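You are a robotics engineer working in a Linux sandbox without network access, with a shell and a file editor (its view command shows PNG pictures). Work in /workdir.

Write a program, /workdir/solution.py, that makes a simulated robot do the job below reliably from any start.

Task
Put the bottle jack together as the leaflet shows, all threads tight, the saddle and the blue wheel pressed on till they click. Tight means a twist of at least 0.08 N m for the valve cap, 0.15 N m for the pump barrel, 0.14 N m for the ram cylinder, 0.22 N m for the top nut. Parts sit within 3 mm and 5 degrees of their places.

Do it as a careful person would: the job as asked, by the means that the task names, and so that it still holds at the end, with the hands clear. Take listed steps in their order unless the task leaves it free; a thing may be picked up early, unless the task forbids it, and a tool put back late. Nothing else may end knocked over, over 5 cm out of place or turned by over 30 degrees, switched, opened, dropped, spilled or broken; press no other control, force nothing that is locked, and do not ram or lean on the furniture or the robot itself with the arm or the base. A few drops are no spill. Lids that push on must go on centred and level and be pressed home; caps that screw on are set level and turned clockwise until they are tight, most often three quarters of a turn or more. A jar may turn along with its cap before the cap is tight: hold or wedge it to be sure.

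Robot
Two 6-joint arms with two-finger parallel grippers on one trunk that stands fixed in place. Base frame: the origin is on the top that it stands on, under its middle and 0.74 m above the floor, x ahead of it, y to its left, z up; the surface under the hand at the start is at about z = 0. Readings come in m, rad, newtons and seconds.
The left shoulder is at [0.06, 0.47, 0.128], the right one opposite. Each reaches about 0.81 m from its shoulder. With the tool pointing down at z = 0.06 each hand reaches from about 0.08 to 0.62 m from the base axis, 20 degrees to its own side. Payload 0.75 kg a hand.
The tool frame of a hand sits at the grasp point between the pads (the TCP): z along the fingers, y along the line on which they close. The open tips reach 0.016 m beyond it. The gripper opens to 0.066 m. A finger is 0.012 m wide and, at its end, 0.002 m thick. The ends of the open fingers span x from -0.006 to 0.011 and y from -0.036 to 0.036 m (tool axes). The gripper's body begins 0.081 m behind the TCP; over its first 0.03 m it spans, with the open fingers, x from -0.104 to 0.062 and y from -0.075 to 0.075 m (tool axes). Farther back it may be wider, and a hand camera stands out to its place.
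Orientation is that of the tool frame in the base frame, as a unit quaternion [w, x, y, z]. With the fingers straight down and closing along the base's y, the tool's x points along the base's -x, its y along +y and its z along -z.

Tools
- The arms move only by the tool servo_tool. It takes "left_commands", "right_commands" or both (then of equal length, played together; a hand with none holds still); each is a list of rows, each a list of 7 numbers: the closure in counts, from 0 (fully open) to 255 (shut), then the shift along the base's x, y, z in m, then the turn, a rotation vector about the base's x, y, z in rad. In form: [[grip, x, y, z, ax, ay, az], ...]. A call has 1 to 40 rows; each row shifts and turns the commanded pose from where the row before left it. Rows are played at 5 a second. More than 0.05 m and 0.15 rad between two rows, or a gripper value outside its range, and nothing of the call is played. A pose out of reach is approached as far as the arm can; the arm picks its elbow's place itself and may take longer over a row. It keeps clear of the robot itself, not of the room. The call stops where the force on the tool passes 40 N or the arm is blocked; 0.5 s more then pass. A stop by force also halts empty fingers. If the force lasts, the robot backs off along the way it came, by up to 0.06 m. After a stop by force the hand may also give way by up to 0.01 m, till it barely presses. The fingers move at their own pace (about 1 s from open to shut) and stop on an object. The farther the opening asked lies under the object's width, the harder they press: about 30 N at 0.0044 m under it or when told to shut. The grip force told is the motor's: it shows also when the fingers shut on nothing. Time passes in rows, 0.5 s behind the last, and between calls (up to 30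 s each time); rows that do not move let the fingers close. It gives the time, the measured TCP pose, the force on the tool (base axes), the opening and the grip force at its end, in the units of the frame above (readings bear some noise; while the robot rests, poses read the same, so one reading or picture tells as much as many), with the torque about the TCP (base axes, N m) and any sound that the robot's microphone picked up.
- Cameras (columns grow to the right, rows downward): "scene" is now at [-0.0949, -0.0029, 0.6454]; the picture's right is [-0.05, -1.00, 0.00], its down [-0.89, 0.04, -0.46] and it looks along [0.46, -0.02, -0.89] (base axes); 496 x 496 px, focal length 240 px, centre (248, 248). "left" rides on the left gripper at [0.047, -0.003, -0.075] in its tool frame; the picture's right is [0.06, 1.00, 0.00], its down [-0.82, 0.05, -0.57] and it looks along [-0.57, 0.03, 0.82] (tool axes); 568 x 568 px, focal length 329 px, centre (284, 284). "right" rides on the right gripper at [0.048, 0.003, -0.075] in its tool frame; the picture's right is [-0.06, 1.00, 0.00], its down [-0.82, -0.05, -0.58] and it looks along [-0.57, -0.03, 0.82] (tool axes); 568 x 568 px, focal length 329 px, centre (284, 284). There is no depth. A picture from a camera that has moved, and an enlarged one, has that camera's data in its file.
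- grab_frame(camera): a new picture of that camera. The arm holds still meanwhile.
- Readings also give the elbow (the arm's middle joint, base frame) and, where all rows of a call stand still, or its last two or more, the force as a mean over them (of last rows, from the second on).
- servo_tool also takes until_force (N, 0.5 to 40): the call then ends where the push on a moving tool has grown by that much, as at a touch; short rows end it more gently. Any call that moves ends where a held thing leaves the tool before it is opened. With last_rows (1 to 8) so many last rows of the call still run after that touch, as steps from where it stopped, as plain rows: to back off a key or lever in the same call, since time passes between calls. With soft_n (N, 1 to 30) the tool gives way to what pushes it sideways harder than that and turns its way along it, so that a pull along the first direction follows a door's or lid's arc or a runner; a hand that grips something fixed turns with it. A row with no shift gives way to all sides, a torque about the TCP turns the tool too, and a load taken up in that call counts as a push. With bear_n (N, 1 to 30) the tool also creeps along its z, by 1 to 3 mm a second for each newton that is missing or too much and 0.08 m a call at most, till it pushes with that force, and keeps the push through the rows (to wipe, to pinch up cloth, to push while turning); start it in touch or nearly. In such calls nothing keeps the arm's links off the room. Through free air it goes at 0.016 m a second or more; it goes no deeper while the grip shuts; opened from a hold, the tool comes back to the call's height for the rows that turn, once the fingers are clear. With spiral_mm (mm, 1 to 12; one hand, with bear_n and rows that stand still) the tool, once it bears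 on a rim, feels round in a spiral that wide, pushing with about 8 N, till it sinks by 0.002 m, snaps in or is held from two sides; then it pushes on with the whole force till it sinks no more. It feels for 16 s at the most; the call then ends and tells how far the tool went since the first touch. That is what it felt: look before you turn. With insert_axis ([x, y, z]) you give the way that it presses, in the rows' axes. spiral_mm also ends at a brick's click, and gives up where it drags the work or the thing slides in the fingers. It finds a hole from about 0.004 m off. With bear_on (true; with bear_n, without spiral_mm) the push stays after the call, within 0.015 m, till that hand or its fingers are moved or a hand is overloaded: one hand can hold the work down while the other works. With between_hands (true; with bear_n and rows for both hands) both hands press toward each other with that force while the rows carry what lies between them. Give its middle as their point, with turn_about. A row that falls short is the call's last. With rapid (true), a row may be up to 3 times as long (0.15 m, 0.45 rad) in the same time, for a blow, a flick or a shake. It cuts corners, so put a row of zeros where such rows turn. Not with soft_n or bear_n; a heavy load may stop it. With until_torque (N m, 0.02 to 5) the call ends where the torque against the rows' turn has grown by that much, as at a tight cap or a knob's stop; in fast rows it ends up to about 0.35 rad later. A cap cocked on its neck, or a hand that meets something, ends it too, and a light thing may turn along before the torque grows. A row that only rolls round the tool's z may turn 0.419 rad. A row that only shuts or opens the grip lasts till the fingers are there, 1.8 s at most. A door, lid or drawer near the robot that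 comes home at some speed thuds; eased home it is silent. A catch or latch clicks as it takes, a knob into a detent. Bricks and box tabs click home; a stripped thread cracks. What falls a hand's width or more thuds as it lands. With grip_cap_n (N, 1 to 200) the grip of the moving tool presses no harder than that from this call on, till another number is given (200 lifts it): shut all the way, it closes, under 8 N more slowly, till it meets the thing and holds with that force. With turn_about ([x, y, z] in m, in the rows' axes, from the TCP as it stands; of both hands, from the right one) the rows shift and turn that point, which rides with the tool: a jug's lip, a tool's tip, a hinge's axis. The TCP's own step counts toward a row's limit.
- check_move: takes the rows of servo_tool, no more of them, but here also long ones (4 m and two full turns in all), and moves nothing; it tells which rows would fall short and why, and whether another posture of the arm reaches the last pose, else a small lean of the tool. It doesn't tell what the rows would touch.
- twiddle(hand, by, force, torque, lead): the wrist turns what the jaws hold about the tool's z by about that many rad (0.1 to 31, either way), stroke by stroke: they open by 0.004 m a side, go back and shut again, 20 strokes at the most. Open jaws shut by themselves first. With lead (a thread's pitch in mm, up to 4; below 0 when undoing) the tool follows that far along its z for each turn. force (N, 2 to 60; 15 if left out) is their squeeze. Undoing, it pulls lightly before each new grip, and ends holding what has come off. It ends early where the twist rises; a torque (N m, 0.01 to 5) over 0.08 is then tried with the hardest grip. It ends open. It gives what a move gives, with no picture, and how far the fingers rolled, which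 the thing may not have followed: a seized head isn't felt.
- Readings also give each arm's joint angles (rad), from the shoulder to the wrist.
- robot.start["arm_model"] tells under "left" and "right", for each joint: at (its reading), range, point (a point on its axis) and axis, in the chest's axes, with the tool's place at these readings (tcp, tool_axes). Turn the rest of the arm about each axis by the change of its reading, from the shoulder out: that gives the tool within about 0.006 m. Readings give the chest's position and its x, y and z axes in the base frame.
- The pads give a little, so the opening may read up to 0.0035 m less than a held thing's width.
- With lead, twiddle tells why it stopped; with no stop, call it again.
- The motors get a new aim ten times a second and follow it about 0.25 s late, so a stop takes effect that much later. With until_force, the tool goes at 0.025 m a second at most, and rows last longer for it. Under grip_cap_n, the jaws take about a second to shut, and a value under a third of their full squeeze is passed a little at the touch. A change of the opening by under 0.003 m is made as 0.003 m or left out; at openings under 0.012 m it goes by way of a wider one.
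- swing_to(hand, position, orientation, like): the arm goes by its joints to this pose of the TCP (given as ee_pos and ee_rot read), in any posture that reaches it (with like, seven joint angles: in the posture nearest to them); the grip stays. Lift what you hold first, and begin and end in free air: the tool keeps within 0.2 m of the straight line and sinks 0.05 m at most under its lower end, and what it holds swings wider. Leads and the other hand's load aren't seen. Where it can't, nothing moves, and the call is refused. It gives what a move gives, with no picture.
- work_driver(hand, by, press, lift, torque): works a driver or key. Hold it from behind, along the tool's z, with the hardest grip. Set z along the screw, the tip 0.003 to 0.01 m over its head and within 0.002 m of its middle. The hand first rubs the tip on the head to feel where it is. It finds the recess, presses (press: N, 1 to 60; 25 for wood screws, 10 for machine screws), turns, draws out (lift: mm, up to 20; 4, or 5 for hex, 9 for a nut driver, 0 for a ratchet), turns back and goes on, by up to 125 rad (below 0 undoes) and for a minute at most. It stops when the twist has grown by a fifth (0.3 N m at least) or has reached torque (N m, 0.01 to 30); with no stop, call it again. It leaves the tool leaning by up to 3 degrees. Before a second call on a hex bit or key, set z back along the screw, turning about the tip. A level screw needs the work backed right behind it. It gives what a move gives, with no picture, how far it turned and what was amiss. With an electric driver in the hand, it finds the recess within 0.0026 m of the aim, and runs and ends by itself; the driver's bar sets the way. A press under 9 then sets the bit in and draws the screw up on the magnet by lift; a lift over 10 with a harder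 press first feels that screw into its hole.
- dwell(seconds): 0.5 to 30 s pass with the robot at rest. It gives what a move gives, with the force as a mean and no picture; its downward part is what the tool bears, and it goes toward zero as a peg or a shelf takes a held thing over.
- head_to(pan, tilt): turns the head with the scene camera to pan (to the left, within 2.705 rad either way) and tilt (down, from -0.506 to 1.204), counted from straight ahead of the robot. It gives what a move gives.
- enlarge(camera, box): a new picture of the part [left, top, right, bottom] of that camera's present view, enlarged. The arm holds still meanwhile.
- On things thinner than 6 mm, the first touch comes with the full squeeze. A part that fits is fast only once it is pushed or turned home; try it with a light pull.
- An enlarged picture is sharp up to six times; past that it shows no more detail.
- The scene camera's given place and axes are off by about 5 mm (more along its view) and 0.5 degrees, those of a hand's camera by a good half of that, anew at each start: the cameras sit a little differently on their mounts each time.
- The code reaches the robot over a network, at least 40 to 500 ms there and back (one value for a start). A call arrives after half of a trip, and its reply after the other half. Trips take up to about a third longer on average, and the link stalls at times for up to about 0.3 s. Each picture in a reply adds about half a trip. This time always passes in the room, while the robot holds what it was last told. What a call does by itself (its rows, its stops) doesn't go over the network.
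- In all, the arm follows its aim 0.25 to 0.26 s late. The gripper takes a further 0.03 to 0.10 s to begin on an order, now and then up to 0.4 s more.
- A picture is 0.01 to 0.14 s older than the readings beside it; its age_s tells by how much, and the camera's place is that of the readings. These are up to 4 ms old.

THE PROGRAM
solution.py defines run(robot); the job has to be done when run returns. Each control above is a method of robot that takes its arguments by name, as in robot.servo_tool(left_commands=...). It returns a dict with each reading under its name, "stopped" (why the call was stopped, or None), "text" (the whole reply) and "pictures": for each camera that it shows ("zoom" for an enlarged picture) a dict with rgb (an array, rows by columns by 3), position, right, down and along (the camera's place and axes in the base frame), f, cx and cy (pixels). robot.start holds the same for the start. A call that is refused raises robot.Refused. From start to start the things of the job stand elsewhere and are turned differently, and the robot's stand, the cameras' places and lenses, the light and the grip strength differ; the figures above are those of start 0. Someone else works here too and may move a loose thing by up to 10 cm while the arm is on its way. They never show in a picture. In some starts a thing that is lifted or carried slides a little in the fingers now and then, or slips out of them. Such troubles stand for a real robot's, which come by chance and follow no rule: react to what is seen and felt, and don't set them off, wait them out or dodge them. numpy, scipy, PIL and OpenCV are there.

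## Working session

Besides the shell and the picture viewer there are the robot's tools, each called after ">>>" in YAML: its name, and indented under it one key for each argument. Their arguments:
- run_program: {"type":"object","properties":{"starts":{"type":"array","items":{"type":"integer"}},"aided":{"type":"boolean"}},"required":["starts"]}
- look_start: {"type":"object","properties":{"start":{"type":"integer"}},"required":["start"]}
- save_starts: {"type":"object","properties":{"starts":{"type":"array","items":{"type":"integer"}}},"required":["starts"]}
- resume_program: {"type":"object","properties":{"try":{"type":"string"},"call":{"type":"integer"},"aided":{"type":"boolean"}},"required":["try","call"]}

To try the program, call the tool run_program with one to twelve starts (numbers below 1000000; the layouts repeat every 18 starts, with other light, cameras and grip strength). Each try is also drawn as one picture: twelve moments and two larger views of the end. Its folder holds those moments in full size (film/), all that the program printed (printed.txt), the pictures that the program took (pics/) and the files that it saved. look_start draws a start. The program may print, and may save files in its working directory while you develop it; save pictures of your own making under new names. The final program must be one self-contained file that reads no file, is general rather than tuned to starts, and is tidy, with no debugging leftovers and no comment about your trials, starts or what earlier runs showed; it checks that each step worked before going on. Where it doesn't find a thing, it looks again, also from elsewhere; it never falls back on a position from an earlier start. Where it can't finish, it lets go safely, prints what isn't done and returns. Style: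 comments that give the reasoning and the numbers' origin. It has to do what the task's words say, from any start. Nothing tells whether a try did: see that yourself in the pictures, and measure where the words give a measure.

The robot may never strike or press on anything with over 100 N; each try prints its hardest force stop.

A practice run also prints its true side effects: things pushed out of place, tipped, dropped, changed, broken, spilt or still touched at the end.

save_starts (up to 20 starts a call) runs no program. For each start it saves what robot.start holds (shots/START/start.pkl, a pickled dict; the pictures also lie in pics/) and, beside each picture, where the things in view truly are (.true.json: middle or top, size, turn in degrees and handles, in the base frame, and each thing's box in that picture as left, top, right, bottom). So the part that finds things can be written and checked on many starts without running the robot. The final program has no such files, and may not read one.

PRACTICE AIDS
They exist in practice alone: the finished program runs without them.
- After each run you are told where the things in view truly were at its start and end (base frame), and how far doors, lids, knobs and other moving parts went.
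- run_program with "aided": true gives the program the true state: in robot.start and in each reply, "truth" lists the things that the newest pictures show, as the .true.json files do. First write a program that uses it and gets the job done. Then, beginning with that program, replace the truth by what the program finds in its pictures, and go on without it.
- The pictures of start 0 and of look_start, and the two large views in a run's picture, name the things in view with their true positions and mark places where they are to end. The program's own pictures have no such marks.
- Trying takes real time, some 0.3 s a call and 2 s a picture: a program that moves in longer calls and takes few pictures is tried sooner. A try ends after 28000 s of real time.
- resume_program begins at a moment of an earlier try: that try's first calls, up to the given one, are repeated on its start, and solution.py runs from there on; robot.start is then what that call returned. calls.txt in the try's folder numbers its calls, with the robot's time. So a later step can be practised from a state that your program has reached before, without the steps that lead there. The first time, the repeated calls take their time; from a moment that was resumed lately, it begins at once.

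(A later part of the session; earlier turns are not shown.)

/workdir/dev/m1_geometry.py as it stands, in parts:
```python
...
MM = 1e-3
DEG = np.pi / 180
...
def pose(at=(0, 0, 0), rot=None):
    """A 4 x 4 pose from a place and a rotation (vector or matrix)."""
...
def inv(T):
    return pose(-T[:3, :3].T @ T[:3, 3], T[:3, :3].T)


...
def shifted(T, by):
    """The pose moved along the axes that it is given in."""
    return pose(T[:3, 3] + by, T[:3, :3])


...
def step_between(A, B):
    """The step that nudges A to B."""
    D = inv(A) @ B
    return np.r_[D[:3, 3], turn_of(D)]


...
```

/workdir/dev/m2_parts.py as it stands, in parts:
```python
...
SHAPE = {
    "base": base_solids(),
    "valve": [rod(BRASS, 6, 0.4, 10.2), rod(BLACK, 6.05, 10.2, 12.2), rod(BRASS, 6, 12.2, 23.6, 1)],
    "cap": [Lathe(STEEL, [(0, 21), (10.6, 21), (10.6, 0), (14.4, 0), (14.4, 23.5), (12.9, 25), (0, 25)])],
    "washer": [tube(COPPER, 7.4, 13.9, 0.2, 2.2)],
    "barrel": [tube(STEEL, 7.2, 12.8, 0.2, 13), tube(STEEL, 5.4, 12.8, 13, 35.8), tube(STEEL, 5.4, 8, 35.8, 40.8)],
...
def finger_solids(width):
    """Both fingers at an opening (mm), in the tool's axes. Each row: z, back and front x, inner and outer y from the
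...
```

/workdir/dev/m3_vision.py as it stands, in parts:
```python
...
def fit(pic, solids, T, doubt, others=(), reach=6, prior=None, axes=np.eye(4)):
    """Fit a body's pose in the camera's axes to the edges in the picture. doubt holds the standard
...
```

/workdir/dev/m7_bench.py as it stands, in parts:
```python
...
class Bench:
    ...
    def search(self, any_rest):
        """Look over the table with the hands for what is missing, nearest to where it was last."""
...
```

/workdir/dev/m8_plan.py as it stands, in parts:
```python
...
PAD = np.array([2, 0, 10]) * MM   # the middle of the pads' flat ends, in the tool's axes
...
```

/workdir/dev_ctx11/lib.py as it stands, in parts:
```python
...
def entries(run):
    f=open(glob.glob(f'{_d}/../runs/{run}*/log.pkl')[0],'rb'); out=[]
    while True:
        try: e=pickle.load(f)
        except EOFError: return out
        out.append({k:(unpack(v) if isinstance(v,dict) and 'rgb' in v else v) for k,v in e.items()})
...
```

```bash
cd /workdir/dev; export OMP_NUM_THREADS=1; cat > /tmp/t.py <<'E'
from lib import *
import re
def seal_near(pic,held,mount,width,twists,slide):
    fingers=[(finger_solids(round(width/MM)),inv(mount))]; pads=inv(held)@pose(PAD); side=np.sign(held[1,3])
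    def fitted(start,twist,swivel,reaches):
        T=prior=start@pads@pose(rot=np.array([twist,swivel,0])*DEG)@inv(pads)
        for reach in reaches:
            T,share,_=fit(pic,SHAPE['seal'],T,[slide*MM,slide*MM,slide*MM,5*DEG,5*DEG,4*DEG],fingers,reach,prior,pads)
        return share,T
    best=max((fitted(inv(mount)@held,-side*a,0,(12,7,4)) for a in twists),key=lambda t:t[0])
    for _ in range(3):
        if best[0]>0.68: break
        best=max([best]+[fitted(best[1],a,b,(7,4)) for a,b in ((5,0),(-5,0),(0,6),(0,-6))],key=lambda t:t[0])
    return best[0],mount@best[1]
rows=[];t0=time.time()
for st in (91,93,94,95,97,98,100,101,103,106):
    es=entries('049_start%d'%st)
    for e in es:
        if e['text'].startswith('load seal'): last=e
        if e['text'].startswith('TRIAL'):
            m=re.search(r'TRIAL (\(.*\)) w (\S+) (\S+) F (\S+) held z (\S+) tilt (\S+) after z (\S+)',e['text'])
            assert np.sign(e['hold'][3])==-np.sign(last['held'][1,3])
            s,seen=seal_near(last['pic'],last['held'],last['mount'],last['width'],(0,10,20,30,40),2)
            tool=last['pic'].T@inv(last['mount'])
            tilt=np.arccos((tool@seen)[2,2])/DEG
            inward=np.sign(seen[1,3])
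            c=seal_near(e['pic'],shifted(seen,Y*inward*(e['width']-last['width'])/2),e['mount'],e['width'],(0,-12,-24,-36),1)
            rows.append((st,e['call'],m[1],float(m[3]),int(m[6]),int(m[7]),s,tilt,c[0],step_between(pose(PAD),seen@inv(last['held'])@pose(PAD))*([1e3]*3+[1/DEG]*3)))
print(time.time()-t0)
print(' | '.join('%d/%.0f s%.2f c%.2f%s'%(r[4],r[7],r[6],r[8],'*'*(r[5]>25)) for r in sorted(rows,key=lambda r:r[4])))
for r in sorted(rows,key=lambda r:r[3]):
    if r[2]=='(38, 2, 4)': print(r[0],r[3],r[4],'%.2f'%r[6],r[9].round(1))
E
python3 - < /tmp/t.py
```

```text
61.144293546676636
1/0 s0.73 c0.35 | 1/1 s0.70 c0.37 | 2/2 s0.79 c0.39 | 2/2 s0.77 c0.36 | 2/2 s0.77 c0.43 | 2/6 s0.62 c0.37 | 2/2 s0.74 c0.40 | 2/2 s0.73 c0.42 | 2/2 s0.78 c0.38 | 2/2 s0.77 c0.37 | 2/3 s0.77 c0.40 | 3/3 s0.82 c0.41 | 3/3 s0.77 c0.42 | 3/4 s0.80 c0.41 | 3/4 s0.81 c0.45 | 3/3 s0.77 c0.36 | 3/3 s0.81 c0.40 | 3/3 s0.82 c0.35 | 3/3 s0.75 c0.42 | 3/3 s0.78 c0.41 | 3/4 s0.81 c0.44 | 3/3 s0.84 c0.46 | 3/3 s0.81 c0.80* | 4/4 s0.80 c0.45 | 4/4 s0.79 c0.44 | 4/5 s0.80 c0.35 | 4/4 s0.79 c0.38 | 4/5 s0.83 c0.45 | 4/0 s0.57 c0.38 | 4/4 s0.79 c0.41 | 4/4 s0.77 c0.42 | 4/4 s0.74 c0.39 | 5/6 s0.80 c0.39 | 5/6 s0.81 c0.47 | 5/30 s0.31 c0.27 | 5/6 s0.79 c0.43 | 5/4 s0.61 c0.43 | 5/5 s0.79 c0.48 | 5/6 s0.74 c0.38 | 5/5 s0.84 c0.44 | 5/6 s0.79 c0.41 | 6/7 s0.79 c0.41 | 6/6 s0.79 c0.38 | 6/7 s0.81 c0.48 | 6/7 s0.81 c0.76* | 6/7 s0.79 c0.39 | 6/7 s0.77 c0.44 | 6/6 s0.80 c0.84* | 7/8 s0.81 c0.41 | 7/8 s0.74 c0.37 | 7/8 s0.72 c0.40 | 7/8 s0.77 c0.41 | 7/7 s0.84 c0.42 | 8/8 s0.83 c0.44 | 8/9 s0.75 c0.41 | 8/8 s0.77 c0.43 | 8/9 s0.76 c0.43 | 9/9 s0.85 c0.42 | 9/10 s0.80 c0.40 | 9/10 s0.80 c0.40 | 9/10 s0.76 c0.39 | 9/10 s0.71 c0.42 | 9/32 s0.33 c0.29 | 9/10 s0.80 c0.40 | 10/11 s0.81 c0.41 | 11/12 s0.80 c0.42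 | 11/11 s0.76 c0.81* | 11/13 s0.69 c0.46 | 11/8 s0.64 c0.38 | 12/12 s0.76 c0.43 | 12/12 s0.71 c0.36 | 13/14 s0.86 c0.45 | 13/13 s0.81 c0.42 | 13/10 s0.61 c0.44 | 13/13 s0.69 c0.44 | 13/13 s0.82 c0.48 | 14/11 s0.58 c0.42 | 15/15 s0.75 c0.43 | 15/14 s0.72 c0.43 | 16/16 s0.73 c0.43 | 20/21 s0.82 c0.52 | 21/21 s0.77 c0.44 | 22/23 s0.73 c0.44 | 23/22 s0.73 c0.35 | 24/24 s0.83 c0.46 | 24/24 s0.83 c0.47 | 25/25 s0.77 c0.43 | 25/25 s0.64 c0.41 | 25/25 s0.69 c0.30 | 26/26 s0.83 c0.47 | 26/27 s0.71 c0.39 | 27/26 s0.72 c0.43 | 27/27 s0.85 c0.34 | 28/14 s0.53 c0.45 | 30/16 s0.46 c0.37 | 30/21 s0.48 c0.36 | 30/31 s0.73 c0.39 | 30/31 s0.70 c0.42 | 30/30 s0.82 c0.39 | 31/32 s0.83 c0.50 | 31/10 s0.44 c0.46 | 31/30 s0.70 c0.38 | 32/32 s0.76 c0.38 | 33/23 s0.55 c0.40 | 33/33 s0.81 c0.30 | 36/36 s0.79 c0.49 | 36/36 s0.83 c0.51 | 37/30 s0.58 c0.45 | 38/38 s0.83 c0.40 | 40/17 s0.46 c0.43 | 41/41 s0.82 c0.50
100 3.4 25 0.64 [ -2.1   0.8   4.3  22.5 -10.7   3.5]
95 4.1 40 0.46 [ 0.7  0.1  1.8 16.  -2.1  2.7]
106 5.0 6 0.80 [ 0.5 -0.9  1.5  5.6 -2.   1.6]
95 5.1 2 0.62 [-0.6  2.3  0.4  4.   4.2 -2.4]
91 5.3 13 0.86 [ 0.6  1.1  0.5 12.5 -3.1  2.7]
97 5.3 8 0.75 [ 1.2 -0.1  0.4  8.4 -0.9  3. ]
101 5.3 7 0.77 [-0.1  1.4  2.1  8.2 -0.8  0.1]
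95 5.4 20 0.82 [ 0.4  0.9  2.9 18.3 -7.4  4.3]
103 5.4 24 0.83 [ 0.7  0.9  2.2 23.7 -1.9  2.3]
103 5.4 5 0.84 [ 0.6 -0.6  0.5 -3.3 -1.2 -2. ]
97 5.5 7 0.74 [ 1.1 -0.3 -0.5  6.5 -1.   2.6]
97 5.5 5 0.79 [ 1.5 -1.2  0.9 -5.6  1.5 -2.6]
101 5.5 2 0.77 [ 0.2  1.1  1.3  0.9 -0.3  0.7]
94 5.6 10 0.81 [ 0.3  0.1  0.6  9.5 -4.7  2.6]
91 5.7 4 0.80 [ 1.  -0.1 -0.3 -2.2 -0.7 -2.6]
93 5.7 4 0.79 [ 0.6 -0.4  0.3  3.3 -0.9  1.8]
93 5.7 5 0.81 [ 1.  -0.6  0.3  4.1 -1.9  3.1]
101 5.7 2 0.78 [ 0.2  1.1  1.3  0.1 -0.   0.6]
103 5.7 13 0.82 [ 1.1  0.5  1.  12.2 -2.7  3.6]
106 5.7 9 0.80 [ 0.9 -1.7  1.  -8.7  0.2 -1.7]
98 5.8 21 0.77 [ 0.7  2.   2.6 21.  -0.   1.1]
93 5.9 3 0.80 [ 1.2 -0.6 -0.3  1.2 -0.4  2.9]
94 5.9 2 0.77 [ 0.3 -0.2  0.5  1.2 -0.2  0.7]
94 5.9 3 0.77 [ 0.5 -0.2  0.4  1.5 -0.3  1.4]
91 6.1 9 0.85 [1.3 0.7 1.8 8.7 1.  1.9]
98 6.1 16 0.73 [ 0.4  1.3  1.4 15.7  0.6  3.5]
98 6.2 15 0.72 [-0.2  1.6  0.9 13.9  0.4  5.2]
100 6.2 8 0.76 [ 0.1 -0.   2.   7.7 -3.5  2. ]
```

```bash
cd /workdir/dev; cat m7_bench.py; cat ed.py
```

```text
# ---------------------------------------------------------------- the bench and what is on it

class Thing:
    def __init__(self, kind, T):
        self.kind, self.T = kind, T
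        self.fitted = []   # the solids of the parts that have been put on it
        self.either_way = kind in EITHER_WAY
        self.doubtful = False   # whether it may have fallen, and has not been seen from close up since

    @property
    def solids(self):
        return SHAPE[self.kind] + self.fitted

    @property
    def body(self):
        return self.solids, self.T

    @property
    def centre(self):
        return carry(self.T, middle(SHAPE[self.kind]))

    def overlaps(self, other):
        points = carry(inv(other.T) @ self.T, np.vstack([skin_of(self.kind), middle(SHAPE[self.kind])]))
        return min(solid.gaps(points).min() for solid in SHAPE[other.kind]) < -1.5 * MM


@functools.lru_cache(None)
def skin_of(kind):
    return np.vstack([solid.skin(8 * MM) for solid in SHAPE[kind]])


def seen_by(pic, bodies):
    return [(solids, inv(pic.T) @ T) for solids, T in bodies]


def heavy(arm):
    return arm.load is not None and arm.load[0].kind in HEAVY


def upright(T):
    """The pose on the table that is nearest to T."""
    return pose([*T[:2, 3], 0], Z * yaw_of(T))


# Where a hand waits: outside the scene camera's view of the table.
PARKED = {side: joints_for(T, pose((0.25, T[1, 3], 0.28), DOWN)) for side, T in SHOULDER.items()}
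# How far these are apt to be off, as the task gives it: the six joints, the camera's place and turn,
# and the shoulder's place and tilt.
ARM_DOUBT = np.array([2 * DEG] * 6 + [2.5 * MM] * 3 + [0.35 * DEG] * 3 + [2.5 * MM] * 3 + [0.45 * DEG] * 2)


def with_errors(arm, errors):
    """The joints' offsets, the camera's mount and the shoulder's pose for such a list of errors."""
    return errors[:6], nudged(arm.told_mount, errors[6:12]), nudged(SHOULDER[arm.side], [*errors[12:], 0])


def camera_at(arm, read, errors):
    offsets, mount, shoulder = with_errors(arm, errors)
    return tool_at(shoulder, read + offsets) @ mount


class Bench:
    """What is known of the table, and the ways to look at it and to move over it."""

    def __init__(self, robot):
        self.robot = robot
        self.arms = {side: Arm(robot, side) for side in SHOULDER}
        self.base = Thing("base", None)
        self.loose = []
        self.fixtures = []
        self.to_fit = list(STEPS)
        self.placed = False              # whether the first of those parts has been left on its seat
        self.scene_error = np.zeros(3)   # by how much the scene camera misplaces things
        self.last_seen = None            # where the part was that went missing last
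        self.lifted = set()              # the kinds of the parts that the hands have lifted

    def other(self, arm):
        return next(other for other in self.arms.values() if other is not arm)

    def bodies(self, without=()):
        return [thing.body for thing in [self.base, *self.loose, *self.fixtures] if thing.T is not None and thing not in without]

    def robot_bodies(self):
        return [(STAND, np.eye(4))] + [body for arm in self.arms.values() for body in arm_bodies(arm)]

    def missing(self):
        """The kinds of the parts that are still to be fitted and are not known to be anywhere."""
        wanted = collections.Counter(seat.kind for seat in self.to_fit[self.placed:])
        wanted.subtract(thing.kind for thing in self.loose + [arm.load[0] for arm in self.arms.values() if arm.load])
        return list(wanted.elements())

    def room(self, arm, without=()):
        bodies = self.bodies(without) + arm_bodies(self.other(arm))
        # The head makes out the ram by its top alone, and can't before the leaflet or the wall.
        if "ram" in self.missing():
            bodies.append(([box(FINGER, -130, 300, -700, 700, 0, 140)], self.fixtures[0].T))
        return Room(arm, bodies)

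    def travel(self, arm, q, margin=0.025):
        """Bring an arm through free air to these joint angles; the less room there is, the slower.
        A heavy part would swivel between the fingers if the hand were to tilt on the way."""
        load = carry(arm.load[1], skin_of(arm.load[0].kind)) if arm.load else None
        room = self.room(arm)
        for steady in (True, False)[not heavy(arm):]:
            for share, speed in ((1, 0.03), (0.5, 0.02), (0.25, 0.012)):
                way = room.way(arm.q, q, arm.width, load, margin * share, steady)
                if way is not None:
                    log("travel", arm.side, steady, share, len(way)) if share < 1 or heavy(arm) else None
                    arm.jolted |= heavy(arm) and not steady
                    return arm.follow(way, speed)
        raise Trouble("there is no free way for the %s arm" % arm.side)

    @staticmethod
    def parked(arm):
        return np.linalg.norm((arm.T - tool_at(arm.shoulder, PARKED[arm.side]))[:3, 3]) < 0.05

    def park(self, *arms):
        for arm in arms:
            if not self.parked(arm):
                place = tool_at(arm.shoulder, PARKED[arm.side])[:3, 3]
                turned = (arm.joints(pose(place, turn(Z * yaw) @ arm.T[:3, :3])) for yaw in np.arange(0, FULL, 0.3))
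                self.travel(arm, max(turned, key=leeway) if heavy(arm) else PARKED[arm.side])

    def views_of(self, arm, aim, near, far):
        """Joint angles from which the hand looks down at a point from so far, with the line of sight."""
        chance = np.random.default_rng(1)
        for _ in range(400):
            rot = turn(np.r_[chance.normal(size=2) * 0.45, 0]) @ turn(Z * chance.uniform(-np.pi, np.pi)) @ DOWN
            # The point is to be a little above the picture's middle, where the fingers don't hide it.
            point = carry(arm.mount, unit([0, -0.3, 1]) * chance.uniform(near, far))
            q, sight = arm.joints(pose(aim - rot @ point, rot)), rot @ unit(point - arm.mount[:3, 3])
            if leeway(q) > 0 and sight[2] < -0.6:
                yield q, sight

    def go_and_look(self, arm, aim, far, along=-Z):
        """A picture of a point by that hand, taken as nearly along a direction as can be, or None."""
        self.park(self.other(arm))
        room = self.room(arm)
        for q, _ in sorted(self.views_of(arm, aim, far, far + 0.04),
                           key=lambda view: np.linalg.norm(view[1] - along) + 0.08 * np.abs(view[0] - arm.q).sum()):
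            if room.clearance(q, OPEN) > 0.025:
                self.travel(arm, q)
                return arm.look()
        return None

    def nearer_arm(self, point):
        return self.arms["left" if point[1] > 0 else "right"]

    # ------------------------------------------------------------ finding things

    def overview(self):
        """The table as the scene camera sees it: as a whole, and put together from enlarged parts."""
        shot = self.robot.grab_frame(camera="scene")["pictures"]["scene"]
        side, size = int(0.5 * shot["f"]), shot["rgb"].shape[1]
        tiles = []
        for row, columns in enumerate(([-1.5, -0.5, 0.5], [-2, -1, 0, 1])):
            top = int(shot["cy"] - 0.46 * shot["f"]) + row * side
            for column in columns:
                left = int(np.clip(shot["cx"] + column * side, 0, size - side))
                tiles.append(self.robot.enlarge(camera="scene", box=[left, top, left + side, top + side])["pictures"]["zoom"])
        pics = Picture(shot), mosaic(tiles)
        for pic in pics:
            pic.T = shifted(pic.T, -self.scene_error)
        return pics

    def hidden(self, pic, thing):
        """The share of a thing that lies behind others, or outside the picture."""
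        points = carry(inv(pic.T) @ thing.T, skin_of(thing.kind))
        far = cast(seen_by(pic, self.robot_bodies() + self.bodies(without=[thing])), unit(points))[0]
        pixels = pic.pixels(points)
        return np.mean((far < np.linalg.norm(points, axis=1)) | ~pic.inside(pixels) | ~pic.colours(pixels[None])[0].any(axis=1))

    def take_stock(self, pic, any_rest):
        """Add to the loose things those of the missing ones that the picture shows."""
        known = self.bodies() + self.robot_bodies()
        free = open_table(pic, self.bodies(without=self.fixtures[1:]) + self.robot_bodies())   # rings lie on the rack
        found = [(score, Thing(kind, T)) for kind in sorted(set(self.missing()))
                 for score, T in sightings(pic, SHAPE[kind], MAIN_HUE.get(kind, GREY), RESTS[kind][:None if any_rest else 1],
                                           free, seen_by(pic, known))]

        def merit(sighting):
            """A part that has never been lifted will hardly rest otherwise than it was laid out."""
            score, thing = sighting
            as_laid = np.allclose(thing.T[2], RESTS[thing.kind][0][0][2], atol=0.005)
            return score + as_laid * (0.02 if thing.kind in self.lifted else 0.08)

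        for score, thing in sorted(found, key=merit, reverse=True):
            if (score > 0.66 and thing.kind in self.missing() and self.hidden(pic, thing) < 0.6
                    and not any(thing.overlaps(t) or t.overlaps(thing) for t in self.loose)):
                self.loose.append(thing)
                thing.doubtful = any_rest
                thing.score = score  # DEV
        log("stock", self.missing(), pic=pic, things=[(t.kind, t.T, getattr(t, "score", 0)) for t in self.loose], base=self.base.T)

    def inspect(self, thing):
        """Tell from close up, and a little from the side, how a thing rests. What was seen before holds if that fails."""
        arm = self.nearer_arm(thing.centre)
        pic = self.go_and_look(arm, thing.centre, 0.17, unit(unit(thing.centre - arm.shoulder[:3, 3]) - 2 * Z))
        self.loose.remove(thing)
        if pic is not None:
            self.take_stock(pic, any_rest=True)
        if thing.kind in self.missing():
            self.loose.append(thing)
        for other in self.loose:
            other.doubtful &= np.linalg.norm(other.centre - thing.centre) > 0.05

    def find_base(self, pic):
        free = open_table(pic, self.robot_bodies() + [self.fixtures[0].body])
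        found = sightings(pic, self.base.solids, RED, RESTS["base"], free)
        log("base found", [round(score, 2) for score, _ in found[:3]])
        if not found or found[0][0] < 0.55:
            raise Trouble("the base is not to be seen")
        self.base.T = found[0][1]

    def survey(self):
        """Clear the view, find the leaflet, the base and the parts, and learn the arms' errors."""
        # The hands start over everything, and the straight way to the side leads up and off the leaflet.
        for arm in self.arms.values():
            arm.line_to(tool_at(arm.shoulder, PARKED[arm.side]), speed=0.03)
        for pan, tilt in ((0, 1.05), (0.15, 1.0), (-0.15, 1.1)):
            self.robot.head_to(pan=pan, tilt=tilt)
            whole, close = self.overview()
            self.fixtures = [Thing("leaflet", find_leaflet(whole))]
            with contextlib.suppress(Trouble):
                self.find_base(close)
                break
        else:
            raise Trouble("the base is not to be seen")
        self.take_stock(close, any_rest=False)
        self.place_rack()
        seen = self.base.T
        self.calibrate()
        # The hands now know the base's place better than the head's camera does. More than
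        # that camera can be off by means that the base has been moved meanwhile.
        if np.linalg.norm((seen - self.base.T)[:3, 3]) < 0.02:
            self.scene_error = (seen - self.base.T)[:3, 3]
        for thing in self.loose + self.fixtures:
            thing.T = shifted(thing.T, -self.scene_error)
        self.search(any_rest=False)

    def still_there(self, pic, thing):
        """Whether the picture shows a thing at its place, give or take the camera's error, or can't tell."""
        others = seen_by(pic, self.robot_bodies() + self.bodies(without=[thing]))
        reach = 0.015 * pic.f / np.linalg.norm(thing.centre - pic.T[:3, 3])
        return self.hidden(pic, thing) > 0.4 or settle(pic, thing.solids, thing.T, reach, others)[0] > 0.6

    def refresh(self):
        """Look the table over again with the head, for whatever has been moved or has fallen."""
        self.park(*self.arms.values())
        pic = self.overview()[1]
        base_stays = self.still_there(pic, self.base)
        gone = [thing for thing in self.loose if not self.still_there(pic, thing)]
        log("refresh", base_stays, [thing.kind for thing in gone])
        self.loose = [thing for thing in self.loose if thing not in gone]
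        if not base_stays:
            self.find_base(pic)
        self.take_stock(pic, any_rest=True)

    def search(self, any_rest):
        """Look over the table with the hands for what is missing, nearest to where it was last."""
        spots = [np.array([x, y, 0]) for y in (0.37, 0.13, -0.13, -0.37) for x in (0.48, 0.3, 0.12)]
        if self.last_seen is not None:
            spots.sort(key=lambda spot: np.linalg.norm(spot - self.last_seen))
        for spot in spots:
            pic = self.go_and_look(self.nearer_arm(spot), spot, 0.3) if self.missing() else None
            if pic is not None:
                self.take_stock(pic, any_rest)
        self.place_rack()

    def place_rack(self):
        """The rack has the table's colour, so its pose is taken from the three rings on it."""
        rings = [thing for thing in self.loose if thing.kind in ("seal", "washer") and thing.T[2, 3] > 0.01]
        for count in (3, 2) if len(self.fixtures) == 1 else ():
            trials = []
            for spots, some in itertools.product(itertools.permutations(RACK, count), itertools.combinations(rings, count)):
                if all(ring.kind == kind for ring, (kind, _) in zip(some, spots)):
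                    model, seen = np.array([at for _, at in spots]) * MM, np.array([ring.centre for ring in some])
                    (x, y, _), (u, v, _) = (model - model.mean(axis=0)).T, (seen - seen.mean(axis=0)).T
                    T = pose(seen.mean(axis=0) * [1, 1, 0], Z * np.arctan2(x @ v - y @ u, x @ u + y @ v)) @ pose(-model.mean(axis=0))
                    trials.append((np.abs(carry(T, model) - seen)[:, :2].max(), T))
            miss, T = min(trials, key=lambda trial: trial[0], default=(np.inf, None))
            if miss < 0.01:
                return self.fixtures.append(Thing("rack", T))

    # ------------------------------------------------------------ the base, and the arms' errors

    def base_in(self, pic, arm):
        """The base's pose in the camera's axes and how sure that is, when it may be centimetres
        and several degrees from where it is thought to be."""
        solids, best = self.base.solids, (0, None, None)
        others = seen_by(pic, self.bodies(without=[self.base])) + arm.in_view()
        for roll in (0, -5 * DEG, 5 * DEG):
            T = inv(pic.T) @ self.base.T
            sight = unit(carry(T, middle(solids)))
            T = pose(rot=sight * roll) @ T
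            T = pose(rot=swing(sight, pic.rays(best_shift(pic, solids, T, 0.25 * pic.f, others)[1]))) @ T
            for reach in (20, 10, 5):
                T, share, info = fit(pic, solids, T, [0.015] * 3 + [0.1] * 3, others, reach)
            if share > best[0]:
                best = share, T, info
            if share > 0.6:
                break
        return best

    def measure_base(self):
        """Take the base's place anew from a look by the nearer hand."""
        arm = self.nearer_arm(self.base.centre)
        pic = self.go_and_look(arm, self.base.centre, 0.25)
        share, seen, _ = self.base_in(pic, arm) if pic else (0, None, None)
        log("measure base", share, share and step_between(self.base.T, pic.T @ seen) * ([1e3] * 3 + [1 / DEG] * 3))
        if share > 0.4:
            self.base.T = upright(pic.T @ seen)

    def telling_views(self, arm, count):
        """Joint angles from which the base is seen so as to tell the most about the arm's errors."""
        room, offers = self.room(arm), []
        for far in (0.27, 0.34):
            for q, _ in self.views_of(arm, carry(self.base.T, [0, 0, 0.03]), far - 0.08, far) if len(offers) < 2 * count else ():
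                if room.clearance(q, OPEN, enough=0.05) > 0.045:
                    camera = camera_at(arm, q, 0 * ARM_DOUBT)
                    J = np.array([step_between(camera, camera_at(arm, q, 1e-4 * e)) / 1e-4 for e in np.eye(len(ARM_DOUBT))])
                    J = np.c_[J.T, step_map(inv(self.base.T) @ camera)[:, [0, 1, 5]]]
                    offers.append((q, J.T @ np.diag(1 / np.square([0.5 * MM] * 3 + [0.003] * 3)) @ J))
        known, chosen = np.diag(1 / np.r_[ARM_DOUBT, [0.02] * 3] ** 2), []
        for _ in range(min(count, len(offers))):
            q, info = offers.pop(int(np.argmax([np.linalg.slogdet(known + info)[1] for _, info in offers])))
            known, chosen = known + info, chosen + [q]
        return sorted(chosen, key=lambda q: q[5])

    def solve_arms(self, views):
        """The arms' errors and the base's poses that explain the views, and what is left unexplained. A view
        is (arm, angles as read, the base in the camera's axes, weights, number of the base's place)."""
        guess, size = self.base.T, 2 * len(ARM_DOUBT)
        doubt = np.r_[ARM_DOUBT, ARM_DOUBT, [0.1, 0.1, 1] * (views[-1][4] + 1)]

        def unpack(x):
            x = x * doubt
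            return (dict(zip(self.arms.values(), x[:size].reshape(2, -1))),
                    [nudged(guess, [dx, dy, 0, 0, 0, yaw]) for dx, dy, yaw in x[size:].reshape(-1, 3)])

        def misses(x):
            errors, bases = unpack(x)
            return np.concatenate([weights @ step_between(seen, inv(camera_at(arm, read, errors[arm])) @ bases[place])
                                   for arm, read, seen, weights, place in views] + [x])

        result = least_squares(misses, np.zeros(len(doubt)), method="lm", ftol=1e-4)
        return *unpack(result.x), 2 * result.cost

    def calibrate(self):
        """Look at the base from several sides with each hand, and work out the arms' errors from that."""
        views, cost, place = [], 0, 0
        for arm in self.arms.values():
            for q in self.telling_views(arm, 7):
                self.travel(arm, q, margin=0.045)
                pic = arm.look()
                share, seen, info = self.base_in(pic, arm)
                log("view", arm.side, share, q, pic=pic, seen=seen)
                if share < 0.5:
                    self.park(arm)
                    self.find_base(self.overview()[1])
                    continue
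                # The joints' readings have steps of 1.5 mrad, which bounds what a view can tell.
                floor = step_map(inv(seen)) @ np.diag([0.3 * MM] * 3 + [0.0012] * 3)
                weights = np.linalg.cholesky(np.linalg.inv(np.linalg.inv(info) + floor @ floor.T)).T
                result = self.solve_arms(views + [(arm, arm.read, seen, weights, place)])
                if result[2] > cost + 80:   # far more than the six numbers of a view may add: the base was moved
                    place += 1
                    result = self.solve_arms(views + [(arm, arm.read, seen, weights, place)])
                views.append((arm, arm.read, seen, weights, place))
                errors, bases, cost = result
                self.base.T = bases[-1]
                for each in self.arms.values():
                    each.offsets, each.mount, each.shoulder = with_errors(each, errors[each])
                log("  cost", cost, place, arm.offsets / DEG, errors[arm][6:] * 1e3, self.base.T[:2, 3] * 1e3, yaw_of(self.base.T) / DEG)
            self.park(arm)
            if sum(view[0] is arm for view in views) < 4:
                raise Trouble("the %s hand does not see the base well" % arm.side)
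def sub(fn,a,b,count=1):
    s=open(fn).read(); assert a in s,(fn,a); open(fn,'w').write(s.replace(a,b) if count==0 else s.replace(a,b,count))
def cut(fn,a,b,new):
    """replace from the start of a up to the start of b"""
    s=open(fn).read(); i=s.index(a); j=len(s) if b is None else s.index(b,i+1); open(fn,'w').write(s[:i]+new+s[j:])
```

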